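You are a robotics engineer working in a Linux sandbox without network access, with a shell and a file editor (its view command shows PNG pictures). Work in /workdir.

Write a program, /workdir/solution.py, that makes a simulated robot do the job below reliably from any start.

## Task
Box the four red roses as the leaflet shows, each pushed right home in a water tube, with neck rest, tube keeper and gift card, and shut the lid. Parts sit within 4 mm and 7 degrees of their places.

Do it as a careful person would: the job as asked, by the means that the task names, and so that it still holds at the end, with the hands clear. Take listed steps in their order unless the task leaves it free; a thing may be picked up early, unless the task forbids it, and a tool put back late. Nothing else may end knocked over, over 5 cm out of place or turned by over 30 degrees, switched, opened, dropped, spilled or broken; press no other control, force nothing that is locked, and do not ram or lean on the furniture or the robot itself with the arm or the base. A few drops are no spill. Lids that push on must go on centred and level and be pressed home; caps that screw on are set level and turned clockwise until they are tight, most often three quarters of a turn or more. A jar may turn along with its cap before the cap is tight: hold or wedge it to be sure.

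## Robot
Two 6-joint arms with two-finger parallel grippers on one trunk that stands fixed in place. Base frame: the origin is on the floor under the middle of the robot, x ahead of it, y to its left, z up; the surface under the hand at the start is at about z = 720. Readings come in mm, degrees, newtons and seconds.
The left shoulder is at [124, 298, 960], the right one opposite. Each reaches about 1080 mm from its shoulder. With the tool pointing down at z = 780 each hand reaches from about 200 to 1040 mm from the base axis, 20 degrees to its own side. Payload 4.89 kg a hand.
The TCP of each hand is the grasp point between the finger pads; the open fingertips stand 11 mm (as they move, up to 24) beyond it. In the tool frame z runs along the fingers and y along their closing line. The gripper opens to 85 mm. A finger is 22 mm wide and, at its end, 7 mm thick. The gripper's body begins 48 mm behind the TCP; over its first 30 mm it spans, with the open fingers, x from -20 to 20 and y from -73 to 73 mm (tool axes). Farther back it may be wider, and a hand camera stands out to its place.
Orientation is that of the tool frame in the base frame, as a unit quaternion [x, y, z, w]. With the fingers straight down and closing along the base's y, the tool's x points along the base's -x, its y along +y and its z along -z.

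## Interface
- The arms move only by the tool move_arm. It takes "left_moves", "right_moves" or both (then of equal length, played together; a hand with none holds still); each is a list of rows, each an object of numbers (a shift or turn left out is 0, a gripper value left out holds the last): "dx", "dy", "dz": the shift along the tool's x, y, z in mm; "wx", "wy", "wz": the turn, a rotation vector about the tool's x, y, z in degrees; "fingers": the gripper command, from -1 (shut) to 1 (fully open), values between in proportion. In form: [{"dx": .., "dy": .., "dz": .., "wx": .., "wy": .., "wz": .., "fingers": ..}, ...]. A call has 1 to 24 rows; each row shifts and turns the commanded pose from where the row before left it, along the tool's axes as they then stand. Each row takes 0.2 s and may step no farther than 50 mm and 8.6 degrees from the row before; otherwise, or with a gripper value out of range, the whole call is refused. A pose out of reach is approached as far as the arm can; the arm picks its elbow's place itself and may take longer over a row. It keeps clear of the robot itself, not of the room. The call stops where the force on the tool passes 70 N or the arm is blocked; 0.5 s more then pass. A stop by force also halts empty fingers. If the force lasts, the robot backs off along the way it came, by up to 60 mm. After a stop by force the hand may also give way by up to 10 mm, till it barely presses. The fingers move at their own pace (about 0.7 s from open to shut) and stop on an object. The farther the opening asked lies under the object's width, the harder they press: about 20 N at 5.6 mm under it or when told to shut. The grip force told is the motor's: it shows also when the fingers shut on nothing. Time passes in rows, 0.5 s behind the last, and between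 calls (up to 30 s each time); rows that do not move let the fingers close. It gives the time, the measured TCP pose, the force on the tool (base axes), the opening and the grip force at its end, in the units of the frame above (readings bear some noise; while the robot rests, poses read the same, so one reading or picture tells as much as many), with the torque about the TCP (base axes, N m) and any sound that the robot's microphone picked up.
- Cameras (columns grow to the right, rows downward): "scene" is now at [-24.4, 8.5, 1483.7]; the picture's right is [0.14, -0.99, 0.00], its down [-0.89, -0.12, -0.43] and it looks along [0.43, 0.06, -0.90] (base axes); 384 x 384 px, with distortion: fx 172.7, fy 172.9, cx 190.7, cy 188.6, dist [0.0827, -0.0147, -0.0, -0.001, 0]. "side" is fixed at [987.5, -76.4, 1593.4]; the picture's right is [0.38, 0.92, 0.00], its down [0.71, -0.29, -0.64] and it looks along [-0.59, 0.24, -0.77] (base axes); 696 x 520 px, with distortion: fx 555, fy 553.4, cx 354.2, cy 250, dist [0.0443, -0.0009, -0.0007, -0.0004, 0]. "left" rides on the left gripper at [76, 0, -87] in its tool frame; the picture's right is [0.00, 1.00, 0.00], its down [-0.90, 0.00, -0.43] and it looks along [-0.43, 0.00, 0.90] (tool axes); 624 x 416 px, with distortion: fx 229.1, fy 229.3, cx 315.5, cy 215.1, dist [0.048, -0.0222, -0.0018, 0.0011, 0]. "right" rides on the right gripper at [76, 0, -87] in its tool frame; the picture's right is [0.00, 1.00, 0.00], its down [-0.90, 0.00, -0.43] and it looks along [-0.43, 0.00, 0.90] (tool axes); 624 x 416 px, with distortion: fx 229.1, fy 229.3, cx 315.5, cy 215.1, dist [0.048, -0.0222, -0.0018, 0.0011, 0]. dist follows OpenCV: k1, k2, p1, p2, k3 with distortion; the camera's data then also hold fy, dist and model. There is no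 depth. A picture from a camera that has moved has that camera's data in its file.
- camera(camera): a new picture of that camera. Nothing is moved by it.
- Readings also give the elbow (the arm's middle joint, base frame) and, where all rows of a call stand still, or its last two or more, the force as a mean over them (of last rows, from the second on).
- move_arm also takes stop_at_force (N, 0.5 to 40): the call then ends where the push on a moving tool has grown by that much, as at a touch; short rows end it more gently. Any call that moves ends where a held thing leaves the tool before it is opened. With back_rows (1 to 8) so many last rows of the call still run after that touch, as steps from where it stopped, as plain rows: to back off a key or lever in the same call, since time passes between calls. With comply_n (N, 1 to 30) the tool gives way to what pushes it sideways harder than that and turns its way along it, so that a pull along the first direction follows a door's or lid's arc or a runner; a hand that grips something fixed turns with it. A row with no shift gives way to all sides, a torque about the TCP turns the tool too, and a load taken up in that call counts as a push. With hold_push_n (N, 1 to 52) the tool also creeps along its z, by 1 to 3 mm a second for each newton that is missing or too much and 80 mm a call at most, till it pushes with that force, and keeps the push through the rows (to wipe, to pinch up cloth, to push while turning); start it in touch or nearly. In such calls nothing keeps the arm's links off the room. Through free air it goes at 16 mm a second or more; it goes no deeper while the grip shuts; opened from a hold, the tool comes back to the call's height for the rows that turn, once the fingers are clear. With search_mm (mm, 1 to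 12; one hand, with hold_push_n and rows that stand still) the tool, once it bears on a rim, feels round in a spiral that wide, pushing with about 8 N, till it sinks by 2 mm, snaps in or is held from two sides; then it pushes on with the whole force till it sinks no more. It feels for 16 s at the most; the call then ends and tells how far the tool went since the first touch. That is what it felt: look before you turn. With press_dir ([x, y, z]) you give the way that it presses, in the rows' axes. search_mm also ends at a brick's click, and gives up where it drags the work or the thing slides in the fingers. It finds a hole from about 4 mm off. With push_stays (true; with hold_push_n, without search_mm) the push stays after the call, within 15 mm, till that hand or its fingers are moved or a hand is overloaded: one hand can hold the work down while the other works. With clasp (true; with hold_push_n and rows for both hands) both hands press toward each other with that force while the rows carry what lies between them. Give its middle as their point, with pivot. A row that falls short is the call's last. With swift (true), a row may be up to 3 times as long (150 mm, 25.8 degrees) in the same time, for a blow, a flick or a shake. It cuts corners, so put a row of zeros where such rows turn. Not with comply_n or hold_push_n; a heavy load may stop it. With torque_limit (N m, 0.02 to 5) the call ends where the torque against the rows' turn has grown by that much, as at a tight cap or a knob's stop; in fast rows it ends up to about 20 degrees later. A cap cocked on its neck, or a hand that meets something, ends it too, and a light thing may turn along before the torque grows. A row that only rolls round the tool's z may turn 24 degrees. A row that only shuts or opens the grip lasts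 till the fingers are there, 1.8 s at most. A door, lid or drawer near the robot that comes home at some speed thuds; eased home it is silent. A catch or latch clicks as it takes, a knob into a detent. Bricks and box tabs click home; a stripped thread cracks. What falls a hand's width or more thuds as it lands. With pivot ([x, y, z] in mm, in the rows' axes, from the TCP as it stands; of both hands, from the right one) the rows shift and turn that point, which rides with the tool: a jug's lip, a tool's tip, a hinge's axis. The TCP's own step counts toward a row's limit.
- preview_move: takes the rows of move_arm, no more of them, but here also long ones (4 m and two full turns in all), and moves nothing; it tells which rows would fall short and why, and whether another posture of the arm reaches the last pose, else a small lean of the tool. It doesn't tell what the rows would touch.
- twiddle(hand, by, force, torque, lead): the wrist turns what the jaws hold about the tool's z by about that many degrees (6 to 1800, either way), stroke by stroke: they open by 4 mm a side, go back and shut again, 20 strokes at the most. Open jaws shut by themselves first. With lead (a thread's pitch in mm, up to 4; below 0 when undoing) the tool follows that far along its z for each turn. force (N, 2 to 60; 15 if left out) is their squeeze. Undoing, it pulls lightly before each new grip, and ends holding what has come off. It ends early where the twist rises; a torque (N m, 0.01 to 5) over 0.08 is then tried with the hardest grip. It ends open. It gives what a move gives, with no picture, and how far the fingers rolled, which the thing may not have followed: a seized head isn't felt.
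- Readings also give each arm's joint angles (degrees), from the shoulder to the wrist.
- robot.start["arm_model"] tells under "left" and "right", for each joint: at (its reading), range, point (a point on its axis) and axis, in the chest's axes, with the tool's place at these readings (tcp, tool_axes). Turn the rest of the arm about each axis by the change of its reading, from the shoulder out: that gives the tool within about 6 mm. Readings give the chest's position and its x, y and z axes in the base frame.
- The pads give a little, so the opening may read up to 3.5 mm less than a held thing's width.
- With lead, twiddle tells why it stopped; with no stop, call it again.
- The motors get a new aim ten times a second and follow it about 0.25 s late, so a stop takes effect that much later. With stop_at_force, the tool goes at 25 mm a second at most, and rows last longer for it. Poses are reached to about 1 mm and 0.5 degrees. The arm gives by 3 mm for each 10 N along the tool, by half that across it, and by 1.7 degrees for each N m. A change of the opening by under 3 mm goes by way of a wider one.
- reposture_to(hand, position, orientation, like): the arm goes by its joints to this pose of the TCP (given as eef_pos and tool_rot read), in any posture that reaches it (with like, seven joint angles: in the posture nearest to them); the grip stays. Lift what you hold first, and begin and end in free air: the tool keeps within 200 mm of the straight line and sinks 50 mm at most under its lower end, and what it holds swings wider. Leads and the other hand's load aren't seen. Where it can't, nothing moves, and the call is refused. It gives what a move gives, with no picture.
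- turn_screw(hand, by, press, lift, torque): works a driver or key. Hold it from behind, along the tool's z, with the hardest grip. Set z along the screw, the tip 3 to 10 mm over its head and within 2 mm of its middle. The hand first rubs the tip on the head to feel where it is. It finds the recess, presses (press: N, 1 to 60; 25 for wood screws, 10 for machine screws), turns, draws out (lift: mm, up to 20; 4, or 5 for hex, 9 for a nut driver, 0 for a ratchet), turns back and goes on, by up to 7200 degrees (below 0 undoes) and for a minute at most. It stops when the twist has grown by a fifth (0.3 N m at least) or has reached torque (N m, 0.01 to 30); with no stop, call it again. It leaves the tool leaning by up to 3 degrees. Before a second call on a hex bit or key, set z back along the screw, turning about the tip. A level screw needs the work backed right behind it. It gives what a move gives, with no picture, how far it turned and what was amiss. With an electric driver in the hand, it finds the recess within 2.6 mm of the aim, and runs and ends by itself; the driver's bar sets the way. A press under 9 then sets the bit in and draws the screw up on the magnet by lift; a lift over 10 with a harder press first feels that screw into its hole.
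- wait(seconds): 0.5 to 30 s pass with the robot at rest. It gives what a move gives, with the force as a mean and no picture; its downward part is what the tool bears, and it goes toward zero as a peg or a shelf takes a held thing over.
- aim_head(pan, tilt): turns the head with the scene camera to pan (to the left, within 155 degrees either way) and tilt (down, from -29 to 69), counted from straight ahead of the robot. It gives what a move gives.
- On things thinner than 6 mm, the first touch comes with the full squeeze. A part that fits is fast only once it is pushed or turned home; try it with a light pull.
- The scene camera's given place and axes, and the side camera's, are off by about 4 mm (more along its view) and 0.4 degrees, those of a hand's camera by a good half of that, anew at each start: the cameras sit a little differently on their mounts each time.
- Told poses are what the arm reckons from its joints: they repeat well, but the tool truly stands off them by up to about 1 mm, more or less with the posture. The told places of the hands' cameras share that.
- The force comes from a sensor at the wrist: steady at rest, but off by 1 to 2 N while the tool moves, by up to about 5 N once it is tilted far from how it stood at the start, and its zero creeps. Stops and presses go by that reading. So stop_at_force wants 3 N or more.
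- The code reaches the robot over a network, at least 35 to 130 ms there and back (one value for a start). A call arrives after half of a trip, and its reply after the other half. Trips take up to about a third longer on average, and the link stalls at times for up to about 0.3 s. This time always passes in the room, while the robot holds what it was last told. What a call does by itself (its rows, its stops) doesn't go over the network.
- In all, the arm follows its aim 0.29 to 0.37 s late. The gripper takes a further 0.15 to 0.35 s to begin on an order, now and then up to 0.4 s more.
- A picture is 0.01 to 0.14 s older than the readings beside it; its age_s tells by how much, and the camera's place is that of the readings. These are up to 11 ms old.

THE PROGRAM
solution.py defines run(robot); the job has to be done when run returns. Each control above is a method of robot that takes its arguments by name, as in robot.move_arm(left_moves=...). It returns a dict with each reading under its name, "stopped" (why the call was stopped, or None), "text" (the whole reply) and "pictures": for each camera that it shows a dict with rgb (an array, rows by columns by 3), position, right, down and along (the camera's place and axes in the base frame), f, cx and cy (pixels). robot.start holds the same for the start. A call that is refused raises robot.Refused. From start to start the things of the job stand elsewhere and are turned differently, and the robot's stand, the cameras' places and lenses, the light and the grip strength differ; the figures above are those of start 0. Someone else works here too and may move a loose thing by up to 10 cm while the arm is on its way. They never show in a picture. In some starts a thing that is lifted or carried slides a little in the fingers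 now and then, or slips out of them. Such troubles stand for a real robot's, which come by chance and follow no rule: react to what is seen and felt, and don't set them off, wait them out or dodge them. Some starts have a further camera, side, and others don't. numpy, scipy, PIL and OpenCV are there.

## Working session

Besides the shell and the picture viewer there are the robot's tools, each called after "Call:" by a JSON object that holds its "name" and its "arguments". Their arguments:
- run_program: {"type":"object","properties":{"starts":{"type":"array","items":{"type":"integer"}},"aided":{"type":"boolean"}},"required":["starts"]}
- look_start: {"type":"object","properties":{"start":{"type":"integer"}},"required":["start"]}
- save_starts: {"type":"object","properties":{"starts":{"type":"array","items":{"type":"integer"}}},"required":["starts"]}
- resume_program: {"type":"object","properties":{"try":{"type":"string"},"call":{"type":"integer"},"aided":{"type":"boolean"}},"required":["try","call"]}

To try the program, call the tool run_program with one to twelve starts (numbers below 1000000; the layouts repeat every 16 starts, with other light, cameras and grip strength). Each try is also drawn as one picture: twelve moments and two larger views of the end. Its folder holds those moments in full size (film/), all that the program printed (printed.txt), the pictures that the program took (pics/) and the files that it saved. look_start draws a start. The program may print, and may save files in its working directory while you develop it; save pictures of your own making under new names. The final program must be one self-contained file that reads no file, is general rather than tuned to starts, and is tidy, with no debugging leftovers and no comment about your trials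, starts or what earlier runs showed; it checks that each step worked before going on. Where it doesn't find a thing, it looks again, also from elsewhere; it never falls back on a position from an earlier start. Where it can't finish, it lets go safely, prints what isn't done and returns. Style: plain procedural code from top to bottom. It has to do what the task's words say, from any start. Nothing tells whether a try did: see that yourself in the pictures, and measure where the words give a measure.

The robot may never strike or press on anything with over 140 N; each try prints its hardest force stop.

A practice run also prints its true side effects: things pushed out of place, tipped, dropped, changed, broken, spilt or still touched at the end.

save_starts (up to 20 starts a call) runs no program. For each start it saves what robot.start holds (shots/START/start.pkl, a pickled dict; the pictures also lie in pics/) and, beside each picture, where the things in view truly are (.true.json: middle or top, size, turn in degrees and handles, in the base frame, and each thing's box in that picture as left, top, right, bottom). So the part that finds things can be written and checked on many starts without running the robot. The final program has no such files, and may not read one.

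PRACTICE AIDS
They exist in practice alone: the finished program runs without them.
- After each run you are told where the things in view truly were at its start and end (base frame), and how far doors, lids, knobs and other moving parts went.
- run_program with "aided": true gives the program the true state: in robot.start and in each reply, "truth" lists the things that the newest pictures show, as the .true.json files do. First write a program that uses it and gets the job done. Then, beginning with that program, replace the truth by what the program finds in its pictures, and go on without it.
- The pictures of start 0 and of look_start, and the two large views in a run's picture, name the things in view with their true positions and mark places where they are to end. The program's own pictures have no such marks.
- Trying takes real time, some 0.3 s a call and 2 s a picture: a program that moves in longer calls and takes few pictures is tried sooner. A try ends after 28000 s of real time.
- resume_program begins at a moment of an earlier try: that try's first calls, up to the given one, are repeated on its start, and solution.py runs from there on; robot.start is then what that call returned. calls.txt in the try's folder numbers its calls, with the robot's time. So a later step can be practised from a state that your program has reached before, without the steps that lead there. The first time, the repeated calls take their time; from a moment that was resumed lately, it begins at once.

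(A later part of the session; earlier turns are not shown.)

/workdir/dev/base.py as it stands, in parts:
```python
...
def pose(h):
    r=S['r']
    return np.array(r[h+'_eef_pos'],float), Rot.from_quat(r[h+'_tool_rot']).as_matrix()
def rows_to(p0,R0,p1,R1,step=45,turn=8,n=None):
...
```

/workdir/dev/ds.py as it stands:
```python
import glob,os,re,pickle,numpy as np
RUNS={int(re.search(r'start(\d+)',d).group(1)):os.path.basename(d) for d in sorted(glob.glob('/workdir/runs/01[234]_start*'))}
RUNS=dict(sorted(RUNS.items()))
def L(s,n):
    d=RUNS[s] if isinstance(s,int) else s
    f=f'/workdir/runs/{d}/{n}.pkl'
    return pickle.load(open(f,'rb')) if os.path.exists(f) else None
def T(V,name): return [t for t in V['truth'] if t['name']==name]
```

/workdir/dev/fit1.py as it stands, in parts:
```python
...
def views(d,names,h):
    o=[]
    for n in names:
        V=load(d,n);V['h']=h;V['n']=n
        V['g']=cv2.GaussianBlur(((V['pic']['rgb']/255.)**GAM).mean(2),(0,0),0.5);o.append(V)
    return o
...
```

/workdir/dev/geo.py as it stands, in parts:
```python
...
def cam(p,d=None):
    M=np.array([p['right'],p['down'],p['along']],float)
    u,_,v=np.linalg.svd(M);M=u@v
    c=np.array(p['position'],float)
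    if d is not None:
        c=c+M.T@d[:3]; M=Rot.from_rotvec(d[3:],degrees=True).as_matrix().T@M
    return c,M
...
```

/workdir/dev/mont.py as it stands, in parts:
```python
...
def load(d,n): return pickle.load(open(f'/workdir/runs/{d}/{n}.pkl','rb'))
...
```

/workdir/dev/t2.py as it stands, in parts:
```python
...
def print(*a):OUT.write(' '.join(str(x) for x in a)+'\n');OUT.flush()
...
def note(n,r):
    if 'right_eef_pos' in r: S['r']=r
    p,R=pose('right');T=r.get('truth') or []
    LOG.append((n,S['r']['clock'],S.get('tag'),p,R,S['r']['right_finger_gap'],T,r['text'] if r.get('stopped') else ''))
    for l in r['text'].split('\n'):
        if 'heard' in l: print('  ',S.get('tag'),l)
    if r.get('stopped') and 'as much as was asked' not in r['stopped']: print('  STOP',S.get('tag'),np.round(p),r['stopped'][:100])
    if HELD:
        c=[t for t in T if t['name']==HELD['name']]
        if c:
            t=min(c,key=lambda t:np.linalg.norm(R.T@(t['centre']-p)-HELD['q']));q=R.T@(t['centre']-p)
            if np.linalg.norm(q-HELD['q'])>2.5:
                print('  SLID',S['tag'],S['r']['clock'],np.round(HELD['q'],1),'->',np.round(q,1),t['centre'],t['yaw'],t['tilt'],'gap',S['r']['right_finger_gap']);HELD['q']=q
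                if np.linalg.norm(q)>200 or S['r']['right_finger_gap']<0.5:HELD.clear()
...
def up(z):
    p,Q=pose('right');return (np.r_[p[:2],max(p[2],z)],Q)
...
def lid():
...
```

View /workdir/pics/a.png

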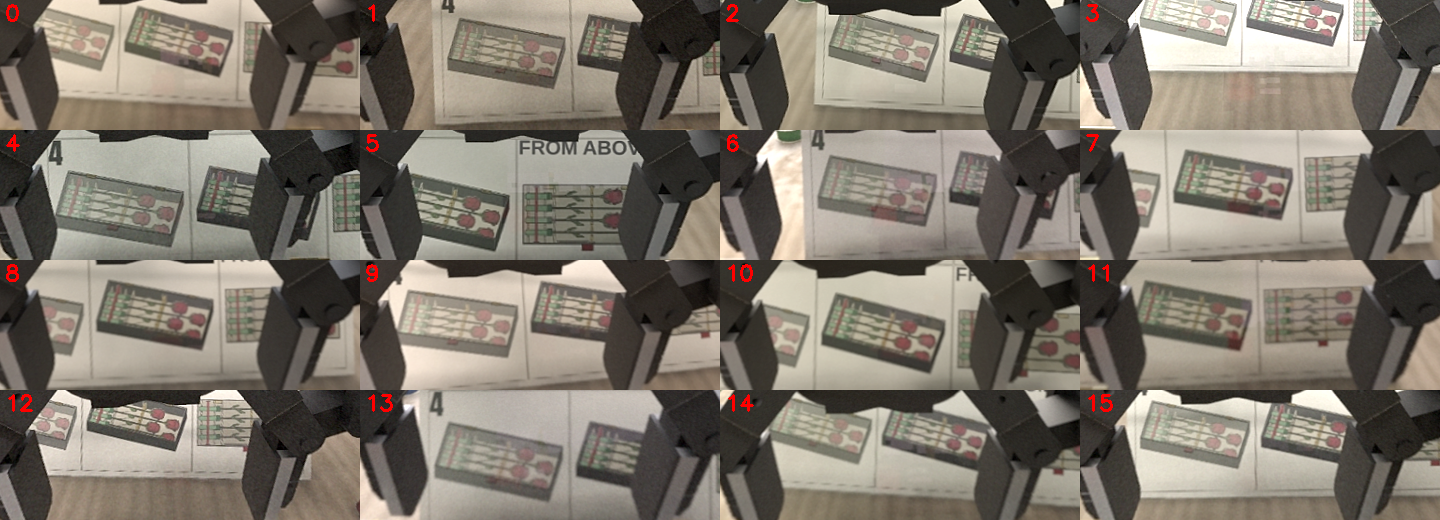

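```bash
cd /workdir/dev; cat slides.py; for s in 3 5 8 11 14 15 22 10 4; do d=$(ls -d ../runs/01[234]_start$s); echo "== $s"; grep -E "SLID|LOST|STUCK" $d/out.txt | cut -c1-125 | head -9; done
```

```text
import pickle,numpy as np,sys
def ana(run,tag,name):
    L=pickle.load(open(f'/workdir/runs/{run}/log.pkl','rb'));last=None
    for n,t,tg,p,R,gap,T,txt in L:
        if tg!=tag or gap>8 or n=='camera':continue
        c=[x for x in T if name in x['name']]
        if not c:continue
        x=min(c,key=lambda x:np.linalg.norm(R.T@(x['centre']-p)-(last if last is not None else [-50,0,-10] if 'rose' in name else [0,0,35])));q=R.T@(x['centre']-p);last=q
        print('  ',t,np.round(p),np.round(q,1),x['yaw'],x['tilt'],gap,'F' if txt else '')
if __name__=='__main__':
    for a in (('013_start3','r0','rose'),('013_start3','r1','red rose'),('013_start8','r3','red rose'),('013_start22','tube','keeper')):
        print(a);ana(*a)
    import glob
    for f in sorted(glob.glob('/workdir/runs/01[23]*/log.pkl')):
        L=pickle.load(open(f,'rb'));seen=[]
        for n,t,tg,p,R,gap,T,txt in L:
            if tg!='start':break
            for x in T:
                k=(x['name'],)+tuple(x['centre'])
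                if k not in seen:seen.append(k)
        from collections import Counter
        print(f,{k:v for k,v in Counter(k[0] for k in seen).items() if v!={'water tube':4,'long red rose':2,'short red rose':2}.get(k,1)})
== 3
  SLID r0 115.0 [-37.7  -0.   -7.6] -> [-36.9  -0.7  -5.2] [351.0, 308.0, 949.0] 30.0 2 gap 6.0
  SLID r1 181.1 [-67.5   0.2 -23. ] -> [-64.7   0.5 -21.7] [393.0, 311.0, 910.0] 27.0 0 gap 6.0
  SLID r1 196.3 [-64.7   0.5 -21.7] -> [-69.    0.3 -13.2] [412.0, 73.0, 766.0] 111.0 97 gap 6.0
== 5
  SLID r1 168.9 [-67.3   0.1 -22.9] -> [-65.8   0.4 -20.9] [374.0, 355.0, 1011.0] 29.0 2 gap 5.9
  SLID r2 218.6 [-36.9  -0.6  -7. ] -> [-38.7   0.1  -3.5] [422.0, 92.0, 981.0] 1.0 44 gap 5.9
  STUCK r2 -19.7
  SLID r2 260.3 [-38.7   0.1  -3.5] -> [-37.1   0.2  -6.5] [384.0, 145.0, 752.0] 7.0 90 gap 5.9
== 8
  SLID r3 277.4 [-67.6  -0.1 -22.5] -> [-66.5  -0.  -19.2] [571.0, 279.0, 1012.0] 29.0 3 gap 6.0
== 11
  SLID r0 101.1 [-37.8   0.5  -7.6] -> [-39.6  -0.2  -5.5] [500.0, -1.0, 982.0] 1.0 43 gap 6.0
  SLID r0 104.3 [-39.6  -0.2  -5.5] -> [-40.4   0.8  -2.8] [431.0, 268.0, 979.0] 30.0 7 gap 6.0
  STUCK r0 -0.4
  SLID r0 116.5 [-40.4   0.8  -2.8] -> [-41.5   1.   -0. ] [432.0, 270.0, 886.0] 31.0 10 gap 6.0
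  SLID r0 122.3 [-41.5   1.   -0. ] -> [-38.3   0.5   4.9] [503.0, -1.0, 973.0] 1.0 55 gap 6.0
  SLID r0 127.0 [-38.3   0.5   4.9] -> [-36.7  -1.8   1.2] [561.0, 57.0, 793.0] 16.0 100 gap 6.0
  SLID tube 330.6 [ 0.5  1.1 35.1] -> [ 1.1  0.5 38.4] [509.0, 164.0, 819.0] -180.0 0 gap 6.0
  SLID tube 331.8 [ 1.1  0.5 38.4] -> [ 1.3  0.6 42.1] [509.0, 163.0, 813.0] -166.0 1 gap 6.0
  SLID tube 336.0 [ 1.3  0.6 42.1] -> [ 0.9 -2.6 41.6] [509.0, 159.0, 797.0] -179.0 8 gap 6.8
== 14
  SLID r2 216.4 [-37.8   0.   -6.8] -> [-35.7   0.3  -4.2] [489.0, 218.0, 947.0] 27.0 2 gap 5.9
  SLID tube 309.0 [-0.4  0.  34.8] -> [ 0.1  0.2 40.3] [479.0, 123.0, 818.0] 179.0 1 gap 5.9
== 15
  SLID card 47.3 [-222.3  -18.5  145. ] -> [-219.7  -16.3  144.8] [312.0, -94.0, 753.0] -97.0 9 gap 0.0
  SLID r1 165.4 [-67.1   0.2 -22.7] -> [-66.1   0.2 -20. ] [514.0, 281.0, 1012.0] 28.0 2 gap 6.1
  STUCK r1 -19.1
  SLID r1 193.7 [-66.1   0.2 -20. ] -> [-63.7   0.4 -21.6] [532.0, 28.0, 751.0] 157.0 91 gap 6.1
== 22
  SLID r0 110.5 [-37.8  -0.   -7. ] -> [-51.7  -1.   19.5] [296.0, -244.0, 734.0] 0.0 85 gap 0.0
  SLID tube 340.7 [-0.1  0.2 34.5] -> [-1.1 -0.1 41. ] [416.0, 253.0, 816.0] 179.0 0 gap 6.1
== 10
  SLID card 48.5 [-264.7  -37.5  143.2] -> [-262.1  -37.   144.5] [314.0, -95.0, 753.0] -87.0 9 gap 0.0
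  SLID neck 78.9 [ 0.1  0.1 27. ] -> [ -2.9  -3.4 138.9] [407.0, 118.0, 741.0] -84.0 90 gap 0.0
  LOST [([407.0, 118.0, 741.0], -84.0, 90)]
  SLID r0 97.8 [-38.3  -0.   -7.5] -> [-49.7  -1.6  20.5] [443.0, -344.0, 734.0] -1.0 85 gap 0.0
  LOST [([447.0, -257.0, 734.0], 0.0, 85), ([443.0, -344.0, 734.0], -1.0, 85)]
  SLID r1 170.9 [-66.8  -0.4 -23.5] -> [-64.7   0.1 -21.9] [477.0, 263.0, 1013.0] 29.0 0 gap 6.0
  SLID r1 191.9 [-64.7   0.1 -21.9] -> [-68.7   0.4 -13.6] [588.0, 24.0, 766.0] 96.0 97 gap 6.0
  SLID tube 317.5 [-0.1  0.  35.3] -> [-0.5 -0.3 38.9] [577.0, 168.0, 799.0] 178.0 1 gap 6.0
== 4
  SLID card 38.7 [-0.6 -0.7 42.7] -> [ 11.4   6.1 138. ] [407.0, -92.0, 734.0] -93.0 62 gap 0.0
  LOST [([407.0, -92.0, 734.0], -93.0, 62)]
  SLID r2 187.7 [-37.5   0.5  -7.2] -> [-109.5   -7.5  147.1] [381.0, -365.0, 734.0] 80.0 85 gap 0.0
  LOST [([381.0, -365.0, 734.0], 80.0, 85), ([569.0, -53.0, 750.0], -3.0, 90)]
  SLID r2 234.8 [-106.4  -23.   131.5] -> [-215.1   51.1  -25.3] [296.0, -410.0, 732.0] 82.0 84 gap 0.0
  STUCK r2 -74.4
  SLID r3 273.6 [-68.    0.7 -23.4] -> [-102.5    8.1  155.6] [374.0, -306.0, 733.0] -84.0 86 gap 0.0
  LOST [([374.0, -305.0, 734.0], -85.0, 87), ([533.0, -87.0, 751.0], 83.0, 91)]
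```

```bash
mkdir -p /workdir/src && cd /workdir/src && cat > a_base.py <<'E'
"""Boxes four red roses: card, neck rest, roses in water tubes, tube keeper, lid.

Lengths are in mm and angles in degrees. A pose is a pair (position, rotation matrix).
The box's frame has its origin on the table under its middle; u runs towards the
roses' heads, v towards the hinge, z up. The right hand does the work and sees
with its own camera.
"""
import cv2
import numpy as np
from scipy.ndimage import map_coordinates
from scipy.optimize import least_squares
from scipy.spatial.transform import Rotation

TABLE = 720.0
UP = np.array([0.0, 0.0, 1.0])
DOWN = np.diag([-1.0, 1.0, -1.0])
CAMERA = np.array([76.0, 0.0, -87.0])
FINGERTIP = 24.0

BOX_OUTER = (181.6, 83.6)
BOX_INNER = (178.4, 80.4)
BOX_FLOOR, BOX_RIM = 3.0, 64.0

state = {'mount': {'left': np.zeros(6), 'right': np.zeros(6)},
         'white': {'left': np.ones(3), 'right': np.ones(3)}}


# ---------------------------------------------------------------- geometry

def turn(vector):
    return Rotation.from_rotvec(vector, degrees=True).as_matrix()


def rx(angle):
    return turn([angle, 0, 0])


def ry(angle):
    return turn([0, angle, 0])


def rz(angle):
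    return turn([0, 0, angle])


def unit(vector):
    return vector / np.linalg.norm(vector, axis=-1, keepdims=True)


def heading(vector):
    return np.degrees(np.arctan2(vector[1], vector[0]))


def angle_between(first, second):
    return np.degrees(Rotation.from_matrix(first.T @ second).magnitude())


def on_table(x, y, yaw):
    return np.array([x, y, TABLE]), rz(yaw)


def to_world(pose, points):
    return np.asarray(points, float) @ pose[1].T + pose[0]


def to_local(pose, points):
    return (np.asarray(points, float) - pose[0]) @ pose[1]


# ---------------------------------------------------------------- pictures

def tool_pose(reply, hand):
    return (np.array(reply[hand + '_eef_pos'], float),
            Rotation.from_quat(reply[hand + '_tool_rot']).as_matrix())


def make_view(picture, reply, hand):
    """A hand camera's picture in linear light, with the hand's pose and opening."""
    left, _, right = np.linalg.svd([picture['right'], picture['down'], picture['along']])
    light = (picture['rgb'].astype(np.float32) / 255) ** 2.2
    return {'hand': hand, 'tool': tool_pose(reply, hand), 'gap': reply[hand + '_finger_gap'],
            'eye': np.array(picture['position'], float), 'axes': left @ right,
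            'focal': np.array([picture['f'], picture.get('fy', picture['f'])]),
            'centre': np.array([picture['cx'], picture['cy']]),
            'dist': np.array(picture.get('dist', np.zeros(5)), float),
            'light': cv2.GaussianBlur(light, (0, 0), 0.5)}


def camera_of(view, mount=None):
    """Place and axes (as rows) of the camera, corrected for how it sits on its mount."""
    mount = state['mount'][view['hand']] if mount is None else mount
    return view['eye'] + mount[:3] @ view['axes'], turn(mount[3:]).T @ view['axes']


def project(view, points, mount=None):
    """Pixels of points; those behind the camera or far aside land outside the picture."""
    eye, axes = camera_of(view, mount)
    q = (points - eye) @ axes.T
    depth = np.maximum(q[..., 2], np.hypot(q[..., 0], q[..., 1]) / 1.85 + 1e-6)
    x, y = q[..., 0] / depth, q[..., 1] / depth
    k1, k2, p1, p2, k3 = view['dist']
    r = x * x + y * y
    scale = np.where(depth > q[..., 2], 9, 1 + r * (k1 + r * (k2 + r * k3)))
    return np.stack([x * scale + 2 * p1 * x * y + p2 * (r + 2 * x * x),
                     y * scale + 2 * p2 * x * y + p1 * (r + 2 * y * y)], -1) * view['focal'] + view['centre']


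def rays(view, pixels):
    (fx, fy), (cx, cy) = view['focal'], view['centre']
    flat = cv2.undistortPoints(np.asarray(pixels, float).reshape(-1, 1, 2),
                               np.array([[fx, 0, cx], [0, fy, cy], [0, 0, 1]]), view['dist'])[:, 0]
    eye, axes = camera_of(view)
    return eye, np.c_[flat, np.ones(len(flat))] @ axes


def at_height(view, pixels, z):
    eye, way = rays(view, pixels)
    return eye + way * ((z - eye[2]) / np.minimum(way[:, 2], -1e-3))[:, None]


def sample(image, pixels, order=1):
    return map_coordinates(image, [pixels[..., 1], pixels[..., 0]], order=order, mode='nearest')


def in_sight(view, points, margin=3.0):
    """Whether points lie in the picture and not behind the hand's own fingers."""
    pixels = project(view, points)
    size = view['light'].shape[1::-1]
    seen = ((pixels > 4) & (pixels < np.subtract(size, 5))).all(-1)
    q = to_local(view['tool'], points) - CAMERA
    half = view['gap'] / 2
    tip = FINGERTIP + margin - 13 * (view['gap'] / 85) ** 2
    for x in (12, 0, -12):
        share = (x - CAMERA[0]) / np.where(q[..., 0] < -1e-3, q[..., 0], -1e-3)
        y, z = np.abs(share * q[..., 1]), CAMERA[2] + share * q[..., 2]
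        finger = (z < tip) & (y > half - margin) & (y < half + 15 + margin + 1.6 * np.maximum(0, tip - 24 - z))
        seen &= ~((share < 1) & (finger | (z < -42)))
    return seen


def find_edges(view, image, points, along, outward, reach, least):
    """Looks across model edges for the steepest rise of the image, in the outward direction.

    Returns which points found one, the pixels found and the edges' normals in the picture."""
    pixels = project(view, points)
    normal = unit((project(view, points + along) - pixels)[:, ::-1] * [-1, 1] + 1e-9)
    normal *= np.sign(((project(view, points + outward) - pixels) * normal).sum(1))[:, None]
    steps = np.arange(-reach - 1, reach + 1.01, 0.25)
    profile = sample(image, pixels[:, None] + normal[:, None] * steps[:, None], order=3)
    rise = profile[:, 8:] - profile[:, :-8]
    rows, best = np.arange(len(rise)), rise.argmax(1)
    found = (best > 0) & (best < rise.shape[1] - 1) & (rise[rows, best] > least)
    best = np.clip(best, 1, rise.shape[1] - 2)
    before, peak, after = (rise[rows, best + k] for k in (-1, 0, 1))
    offset = steps[best + 4] + 0.125 * (before - after) / np.minimum(before - 2 * peak + after, -1e-9)
    return found, pixels + normal * offset[:, None], normal
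E
cat > b_box.py <<'E'


# ---------------------------------------------------------------- seeing the box

def brightness(view):
    return (view['light'] / state['white'][view['hand']]).mean(2)


def through_opening(eye, points):
    """Whether points inside the box are in sight over its rim (all in the box's frame)."""
    share = (BOX_RIM - points[..., 2]) / (eye[..., 2] - points[..., 2])
    crossing = points + (eye - points) * share[..., None]
    return (np.abs(crossing[..., :2]) < np.subtract(BOX_INNER, 1)).all(-1)


def box_edges(eye):
    """Edges between the dark walls and something lighter, as seen from eye in the box's frame."""
    edges = []
    for axis, side in ((0, 1), (0, -1), (1, 1), (1, -1)):
        out, along = side * np.eye(3)[axis], np.eye(3)[1 - axis]
        run = np.arange(-BOX_INNER[1 - axis] + 4, BOX_INNER[1 - axis] - 3, 4.0)[:, None] * along
        floor = run + out * BOX_INNER[axis] + UP * BOX_FLOOR
        bare = (floor[:, 0] > 24) | ((np.abs(floor[:, 0] + 42) < 44) & (floor[:, 1] > 0))
        edges.append((floor[bare & through_opening(eye, floor)], along, -out))
        if eye @ out > BOX_OUTER[axis] + 6:
            rim = run + out * BOX_INNER[axis] + UP * BOX_RIM
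            behind = eye + (rim - eye) * (eye[2] - BOX_FLOOR) / (eye[2] - BOX_RIM)
            edges.append((rim[(np.abs(behind[:, :2]) < np.subtract(BOX_INNER, 8)).all(1)], along, -out))
        elif eye @ out < BOX_OUTER[axis] - 1 and out[1] < 1:
            edges.append((run + out * BOX_OUTER[axis] + UP * BOX_RIM, along, out))
    return [np.concatenate([np.broadcast_to(edge[k], edge[0].shape) for edge in edges]) for k in range(3)]


def fit_box(views, place, calibrate=False, reaches=(7, 4, 2.5)):
    """Fits the box's place (x, y, yaw) to its edges; with calibrate, the camera's mount too.

    Returns the place and the share of the edges in sight that agree with it."""
    hand = views[0]['hand']
    guess = np.r_[place, state['mount'][hand]] if calibrate else np.array(place, float)
    for reach in reaches:
        box, matches, expected = on_table(*guess[:3]), [], 0
        for view in views:
            points, along, outward = box_edges(to_local(box, camera_of(view)[0]))
            world = to_world(box, points)
            seen = in_sight(view, world)
            found, pixels, normal = find_edges(view, brightness(view), world, along @ box[1].T,
                                               outward @ box[1].T, reach, 0.02)
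            found &= seen
            expected += seen.sum()
            matches.append((view, points[found], pixels[found], normal[found]))

        def misses(x):
            mount = x[3:] if calibrate else None
            across = [((project(view, to_world(on_table(*x[:3]), points), mount) - pixels) * normal).sum(1) - BIAS
                      for view, points, pixels, normal in matches]
            return np.concatenate(across + [(x[:3] - place) * 0.1, x[3:] / np.repeat([5, 0.5], 3)[:len(x) - 3]])

        guess = least_squares(misses, guess, loss='cauchy', f_scale=reach / 8).x
        if calibrate:
            state['mount'][hand] = guess[3:]
    return guess[:3], (np.abs(misses(guess)[:-len(guess)]) < 1).sum() / max(expected, 60)


def search_box(view, xs, ys, yaws):
    """The place among those given where a light floor within dark walls best explains the picture."""
    level = np.log(np.clip(cv2.GaussianBlur(brightness(view), (0, 0), 1.5), 0.03, 0.5))
    u = np.arange(-160, 170, 25.0)
    v = np.arange(-60, 61, 30.0)
    walls = [(a, side * BOX_INNER[1], z) for a in u for side in (1, -1) for z in (15, 55)]
    walls += [(side * BOX_INNER[0], b, z) for b in v for side in (1, -1) for z in (15, 35, 55)]
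    floor = [(a, b, BOX_FLOOR) for a in np.r_[u, 170] for b in (-72, -34, 0, 34, 72)]
    points = np.array(walls + floor)
    dark = np.arange(len(points)) < len(walls)
    shifts = np.array([(x, y, 0) for x in xs for y in ys], float)
    best = (-np.inf, None)
    for yaw in yaws:
        box = on_table(0, 0, yaw)
        world = to_world(box, points) + shifts[:, None]
        eyes = to_local(box, camera_of(view)[0] - shifts)[:, None]
        seen = in_sight(view, world) & (dark | through_opening(eyes, points))
        value = sample(level, project(view, world), order=0)
        means = [(value * (seen & kind)).sum(1) + prior * 15 for kind, prior in ((~dark, -3.5), (dark, -0.7))]
        score = means[0] / ((seen & ~dark).sum(1) + 15) - means[1] / ((seen & dark).sum(1) + 15)
        if score.max() > best[0]:
            best = (score.max(), np.r_[shifts[score.argmax(), :2], yaw])
    return best[1]
BIAS=0.37
E
cd ../dev; cat > lib.py <<'E'
import sys,glob,time
from ds import *
_src=''.join(open(f).read() for f in sorted(glob.glob('/workdir/src/[a-z]_*.py')))
exec(compile(_src,'/workdir/src/all.py','exec'),globals());open('/workdir/src/all.py','w').write(_src)
np.set_printoptions(precision=2,suppress=True,linewidth=170)
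def VW(s,n):
    V=L(s,n)
    if V is None:return None
    v=make_view(V['pic'],V['r'],V['h']);v['truth']=V['truth'];v['rgb']=V['pic']['rgb'];v['name']=f'{s} {n}';return v
def save(n,im): cv2.imwrite('/workdir/pics/'+n+'.png',im)
def canvas(v,sc=2,img=None):
    im=np.clip(255*(v['rgb'][:,:,::-1]/255*1.3)**0.8,0,255).astype(np.uint8) if img is None else np.repeat(np.clip(img*255,0,255).astype(np.uint8)[...,None],3,2)
    return cv2.resize(im,None,fx=sc,fy=sc,interpolation=cv2.INTER_CUBIC)
def dots(im,px,col=(0,255,0),sc=2,r=1):
    for p in np.reshape(px,(-1,2)):
        if np.abs(p).max()<3000: cv2.circle(im,tuple(np.round(((p+.5)*sc-.5)*16).astype(int).tolist()),int(r*16),col,-1,cv2.LINE_AA,4)
    return im
def grid(ims,cols,out='a',labels=None,flip=True):
    ims=[np.ascontiguousarray(i[::-1,::-1] if flip else i) for i in ims]
    for i,l in zip(ims,labels or []): cv2.putText(i,str(l),(3,14),0,.5,(0,255,255),1)
    while len(ims)%cols:ims.append(ims[0]*0)
    save(out,np.vstack([np.hstack(ims[i:i+cols]) for i in range(0,len(ims),cols)]))
def setup(s):
    c=pickle.load(open('/workdir/dev/cal.pkl','rb'))[s]
    state['mount']['right']=c['mount'];state['white']['right']=c['white'];state['box']=c['box'];return c['box']
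E
cat > e1.py <<'E'
from lib import *
C={}
for s in RUNS:
    state['mount']['right']=np.zeros(6);v=VW(s,'sv_c');b=T(v,'long rose box')[0];tr=np.r_[b['centre'][:2],b['yaw']]
    state['white']['right']=np.full(3,np.percentile(v['light'].mean(2),98))
    t=time.time();p=search_box(v,np.arange(300,680,12),np.arange(-200,240,12),np.arange(-105,-74,7.5));t1=time.time()-t
    p1,q1=fit_box([v],p)
    vs=[VW(s,n) for n in (['cal0','cal1','cal2'] if s not in(9,10,15) else ['cal0','cal1'])]
    box=on_table(*p1);pts=to_world(box,[(u,w,3) for u in range(30,150,10) for w in range(-40,50,10)])
    px=project(vs[0],pts);state['white']['right']=np.median([sample(vs[0]['light'][...,k],px) for k in range(3)],1)
    t=time.time();p2,q2=fit_box(vs+[v],p1,True,(12,7,4,2.5));t2=time.time()-t
    print(s,p-tr,p1-tr,'%.2f'%q1,p2-tr,'%.2f'%q2,state['mount']['right'],state['white']['right'],'%.1f %.1f'%(t1,t2))
    C[s]=dict(mount=state['mount']['right'],white=state['white']['right'],box=p2)
pickle.dump(C,open('cal.pkl','wb'))
E
python e1.py
```

```text
0 [  4. -11.   1.] [ 2.18 -1.71 -0.03] 0.65 [ 0.29  0.67 -0.58] 0.85 [ 0.59 -2.3  -2.97  0.04 -0.18  0.58] [0.56 0.43 0.32] 0.5 0.5
1 [-2. -1.  1.] [-1.88 -4.17 -0.12] 0.81 [-0.57 -1.41  0.1 ] 0.79 [ 0.04 -0.42  4.07 -0.01  0.22 -0.04] [0.45 0.37 0.28] 0.5 0.5
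2 [ 0. -7. -2.] [-3.49 -0.4  -0.13] 0.80 [ 0.31 -0.74 -0.3 ] 0.86 [-1.29  0.87 -1.5  -0.27  0.14  0.12] [0.6  0.55 0.43] 0.5 0.5
3 [ 2. -7. -1.] [ 1.03 -3.72 -0.28] 0.72 [ 1.55 -1.3  -0.14] 0.81 [2.39 0.17 3.58 0.03 0.06 0.  ] [0.94 0.84 0.74] 0.4 0.6
4 [ 0. -8.  3.] [ 0.61 -2.2   0.17] 0.93 [-0.41 -0.63 -0.64] 0.91 [ 4.44 -1.9  -2.94  0.05 -0.28  0.81] [0.46 0.44 0.38] 0.5 0.4
5 [-5.  1.  0.] [-3.28 -2.54  1.08] 0.85 [-0.49  1.13  0.04] 0.89 [ 1.99  1.64 -1.42  0.16 -0.26  0.97] [0.37 0.34 0.28] 0.4 0.5
6 [-5. -9.  1.] [-0.69 -2.46  0.06] 0.60 [-1.44 -0.1  -0.33] 0.73 [ 1.39 -1.82 -0.49  0.01 -0.06  0.3 ] [0.71 0.61 0.51] 0.5 0.5
7 [ 7. -6.  0.] [ 0.5  -0.54 -0.24] 0.58 [-0.47 -1.87 -0.11] 0.82 [-0.32  0.53  5.28  0.16 -0.2  -0.04] [0.56 0.49 0.4 ] 0.4 0.4
8 [-6. -6.  1.] [-4.19 -2.58  0.22] 0.97 [-0.09 -1.47 -0.46] 0.91 [ 0.2   0.52  3.02 -0.25 -0.01  0.65] [0.55 0.48 0.41] 0.5 0.5
9 [-2.  -5.  -3.5] [-4.01 -1.71 -0.69] 0.83 [-1.95 -0.76 -0.75] 0.91 [ 0.52  1.67 -1.77 -0.08  0.02  0.17] [0.82 0.65 0.52] 0.5 0.3
10 [-7. -7.  2.] [-0.87 -4.06  0.19] 0.88 [-1.43 -1.75  0.09] 0.90 [-1.67 -2.22 -4.46 -0.22  0.5   0.06] [0.55 0.48 0.36] 0.4 0.3
11 [-6. -2.  0.] [ 0.99 -4.07 -0.36] 0.88 [ 0.54 -0.69  0.05] 0.79 [ 2.4  -0.7   2.68 -0.05  0.05 -0.33] [0.41 0.35 0.3 ] 0.4 0.4
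12 [ 3. -3.  4.] [ 0.69 -1.45 -0.2 ] 0.65 [-0.   -0.08 -0.14] 0.77 [ 0.96 -0.07 -4.43 -0.03  0.    0.34] [0.74 0.64 0.55] 0.4 0.4
13 [-13.   -1.    4.5] [-4.03 -2.85  0.07] 0.62 [-1.27 -3.52 -0.02] 0.76 [ 0.46 -0.78  5.01 -0.26 -0.31  0.1 ] [0.54 0.48 0.44] 0.4 0.4
14 [-9.  3.  1.] [-3.27 -0.71 -0.08] 0.78 [ 0.09 -2.31 -0.4 ] 0.85 [ 1.3   0.67 -5.65 -0.16 -0.17  0.34] [0.56 0.51 0.41] 0.4 0.4
15 [2. 1. 1.] [-1.96 -2.32 -0.17] 0.78 [-0.73 -1.29 -0.22] 0.89 [-0.54  0.46 -3.1   0.01  0.23  0.22] [0.83 0.76 0.64] 0.5 0.3
16 [4. 1. 1.] [-0.55 -3.49 -0.16] 0.73 [ 0.03 -1.09 -0.7 ] 0.86 [-0.79  2.59 -2.67  0.22 -0.14  0.44] [0.52 0.46 0.35] 0.5 0.5
17 [ -2. -13.   1.] [-1.06 -6.48  0.34] 0.78 [-1.   -1.12  0.28] 0.81 [ 2.9  -1.16 -0.79 -0.16  0.27  0.04] [0.65 0.5  0.36] 0.4 0.4
18 [ 0. -7. -2.] [ 1.16 -1.95  0.11] 0.88 [ 0.53 -0.31 -0.16] 0.88 [-1.47 -0.94  3.05  0.08  0.31  0.1 ] [0.57 0.48 0.37] 0.5 0.5
22 [-5. -9.  1.] [-3.93 -1.31  0.01] 0.72 [-0.96  0.88  0.04] 0.86 [ 0.5  -0.62  7.43 -0.08  0.17  0.21] [0.67 0.62 0.49] 0.4 0.4
```

```bash
cd /workdir/dev; cat > e2.py <<'E'
from lib import *
from collections import defaultdict
D=defaultdict(dict)
print(set(tuple(T(VW(s,'sv_c'),'long rose box')[0]['foot_top_z']) for s in RUNS))
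for s in RUNS:
    if s in(9,10,15):continue
    box=on_table(*setup(s))
    for n in ['sv_c','cal0','cal1','cal2']:
        v=VW(s,n);P,A,O=box_edges(to_local(box,camera_of(v)[0]));W=to_world(box,P)
        f,px,nr=find_edges(v,brightness(v),W,A@box[1].T,O@box[1].T,3,.02);f&=in_sight(v,W)
        r=((px-project(v,W))*nr).sum(1)
        key=[(n,'floor' if p[2]<10 else 'out' if p@o>0 else 'in','+-'[int(p@np.abs(o)<0)]+'uv'[int(abs(o[1]))]) for p,o in zip(P,O)]
        for k in set(key):
            m=np.array([x==k for x in key])&f
            if m.sum()>5:D[k][s]=(np.median(r[m]),np.std(r[m]),m.sum())
for k in sorted(D):
    a=np.array(list(D[k].values()));print(k,len(a),'mean %.2f sd %.2f within %.2f n %d'%(a[:,0].mean(),a[:,0].std(),a[:,1].mean(),a[:,2].mean()),np.round([D[k][s][0] for s in (0,4,13,7) if s in D[k]],1))
s=13;box=on_table(*setup(s));ims=[]
for n in ['sv_c','cal0','cal1','cal2']:
    v=VW(s,n);P,A,O=box_edges(to_local(box,camera_of(v)[0]));W=to_world(box,P)
    f,px,nr=find_edges(v,brightness(v),W,A@box[1].T,O@box[1].T,3,.02);f&=in_sight(v,W)
    im=canvas(v,1.5);dots(im,project(v,W),(0,0,255),1.5,.7);dots(im,px[f],(0,255,0),1.5,.7);ims.append(im)
grid(ims,2)
E
python e2.py
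```

```text
{(720.0, 784.0)}
('cal0', 'floor', '+u') 17 mean -0.29 sd 0.26 within 0.10 n 38 [-0.5 -0.5  0.4 -0.2]
('cal0', 'floor', '+v') 17 mean -0.43 sd 0.09 within 0.14 n 59 [-0.3 -0.3 -0.5 -0.4]
('cal0', 'floor', '-v') 17 mean -0.20 sd 0.12 within 0.18 n 33 [-0.2 -0.1 -0.3 -0.2]
('cal0', 'out', '+u') 17 mean -0.40 sd 0.99 within 0.95 n 27 [-0.6  1.  -0.2 -1.4]
('cal0', 'out', '-u') 17 mean -0.79 sd 0.98 within 1.08 n 34 [-1.9 -0.1 -0.4 -1.5]
('cal0', 'out', '-v') 17 mean -0.30 sd 0.05 within 0.29 n 74 [-0.3 -0.3 -0.3 -0.3]
('cal1', 'floor', '+u') 17 mean -0.40 sd 0.08 within 0.13 n 38 [-0.4 -0.6 -0.5 -0.4]
('cal1', 'floor', '+v') 17 mean -0.42 sd 0.12 within 0.27 n 52 [-0.3 -0.1 -0.5 -0.6]
('cal1', 'floor', '-v') 17 mean -0.43 sd 0.07 within 0.13 n 36 [-0.4 -0.4 -0.5 -0.5]
('cal1', 'out', '-v') 17 mean -0.36 sd 0.19 within 0.26 n 39 [-0.4 -1.1 -0.3 -0.2]
('cal2', 'floor', '+v') 17 mean -0.46 sd 0.13 within 0.29 n 46 [-0.5 -0.2 -0.6 -0.5]
('cal2', 'floor', '-v') 17 mean -0.42 sd 0.10 within 0.15 n 31 [-0.4 -0.2 -0.4 -0.5]
('cal2', 'out', '-v') 17 mean -0.36 sd 0.05 within 0.30 n 42 [-0.3 -0.4 -0.3 -0.4]
('sv_c', 'floor', '+u') 17 mean -0.24 sd 0.17 within 0.12 n 37 [ 0.1 -0.5 -0.3 -0.5]
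('sv_c', 'floor', '+v') 17 mean -0.15 sd 0.18 within 0.16 n 59 [-0.2  0.3 -0.1 -0.3]
('sv_c', 'floor', '-v') 10 mean -0.16 sd 0.17 within 0.24 n 33 [-0.2 -0.1]
('sv_c', 'in', '-v') 2 mean -0.44 sd 0.19 within 0.73 n 54 []
('sv_c', 'out', '+u') 16 mean 0.17 sd 0.73 within 0.52 n 33 [ 2.3 -0.5 -0.3 -0. ]
('sv_c', 'out', '-u') 17 mean -0.83 sd 0.41 within 0.52 n 34 [-0.4  0.2 -0.3 -1.4]
('sv_c', 'out', '-v') 11 mean -0.64 sd 0.49 within 1.03 n 74 [-0.5  0.   0.1]
```

View /workdir/pics/a.png

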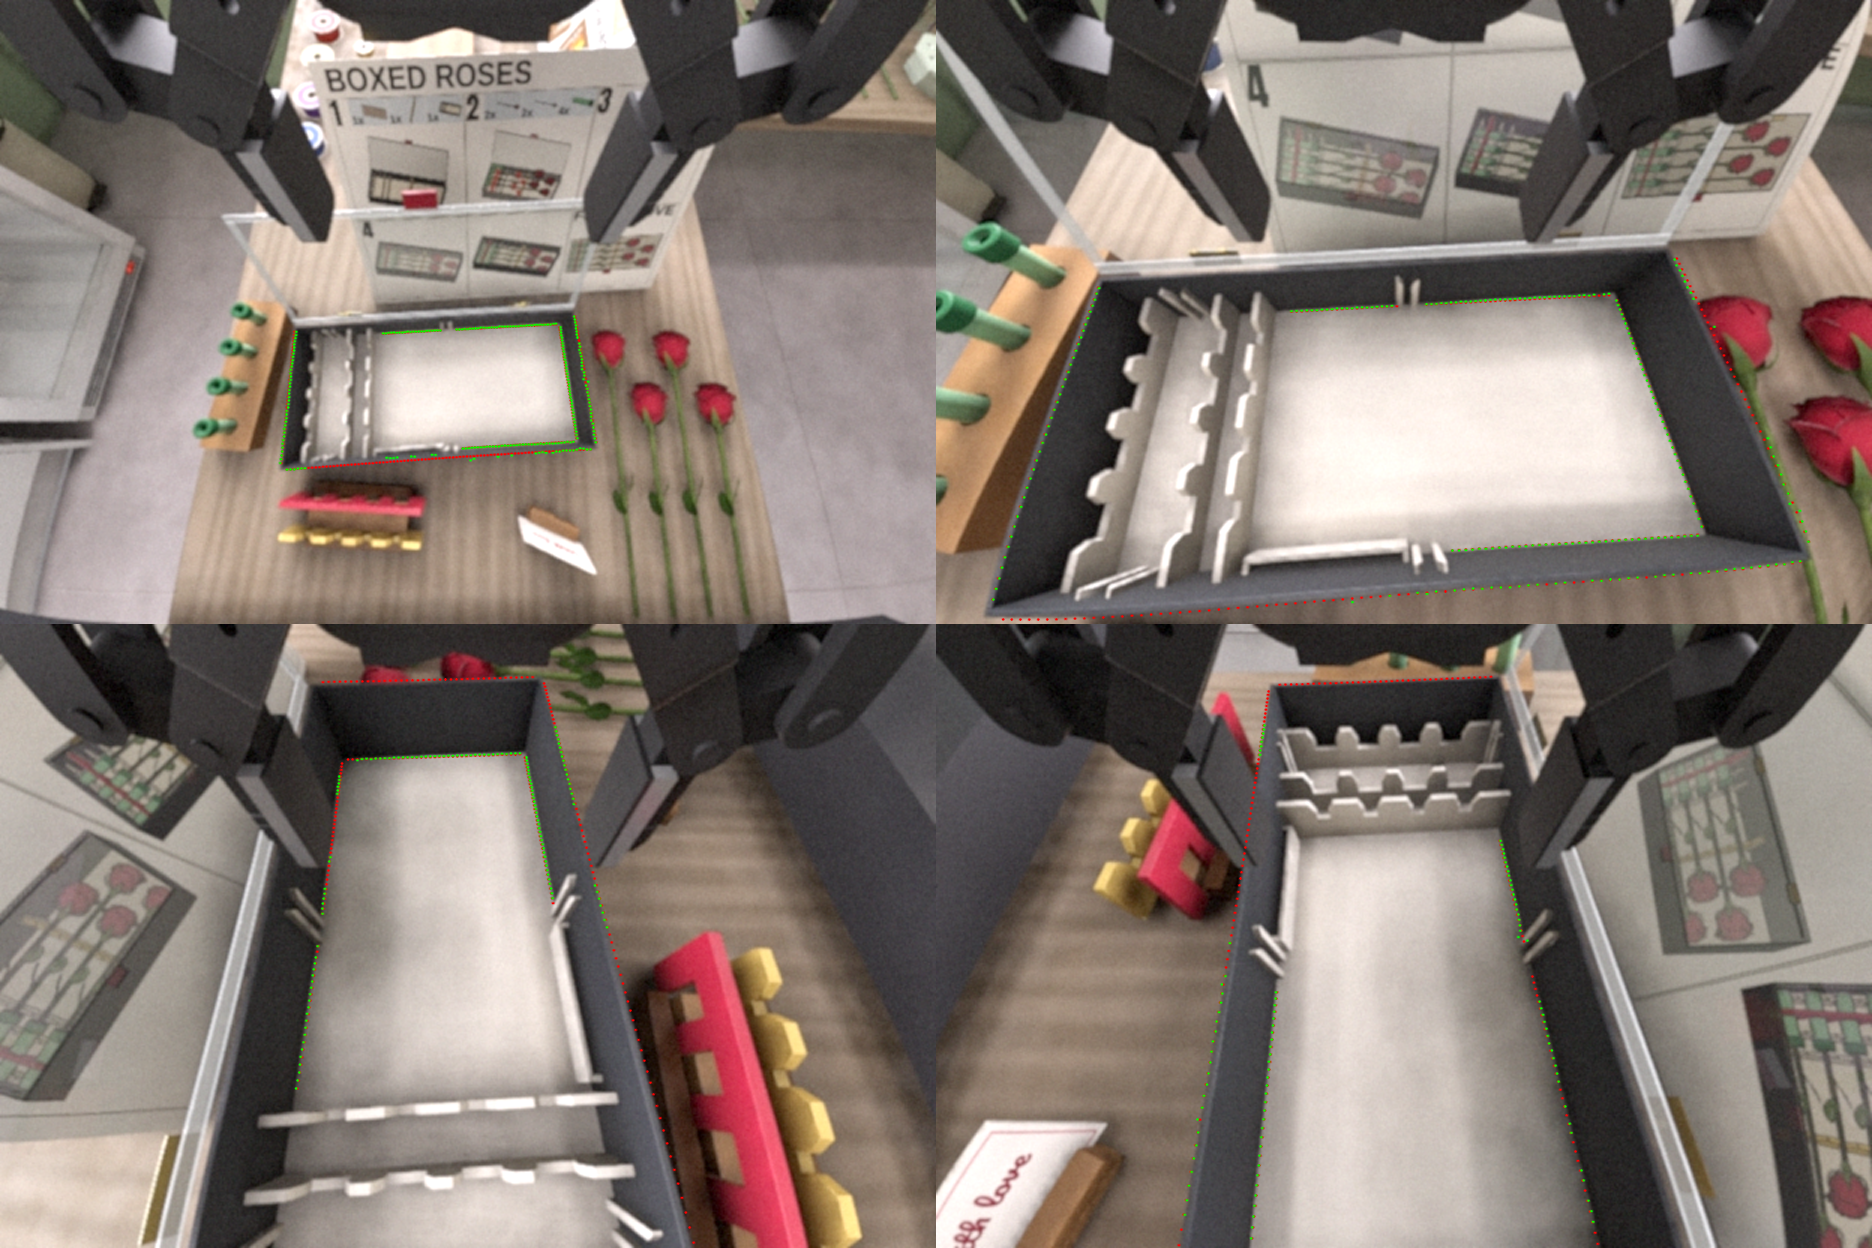

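```bash
cd /workdir/dev; cat > e3.py <<'E'
from lib import *
ims=[]
for s,n in ((3,'neck_done'),(3,'r1_pre0'),(12,'card_pre'),(3,'cal0'),(3,'lid_pre')):
    setup(s);v=VW(s,n);im=canvas(v,5);g=v['gap']/2;tip=24-13*(g/42.5)**2
    for y in (-g,g):
        for a,b in (((11,y,tip),(-11,y,tip)),((-11,y,tip),(-11,y,tip-37)),((11,y,tip),(11,y,tip-37)),((11,y,tip),(11,y+np.sign(y)*7,tip))):
            dots(im,project(v,to_world(v['tool'],np.linspace(a,b,8))),(0,255,0),5,1.2)
    ims.append(im[220*5:340*5,(255 if g<30 else 175)*5:(375 if g<30 else 295)*5])
v=VW(13,'cal0');setup(13);w=v['light']/state['white']['right']
ims.append(cv2.resize(canvas(v,1,.4+6*(w[...,0]-w[...,2])),(600,600)))
grid(ims,3)
E
python e3.py
```

```text
(no output)
```

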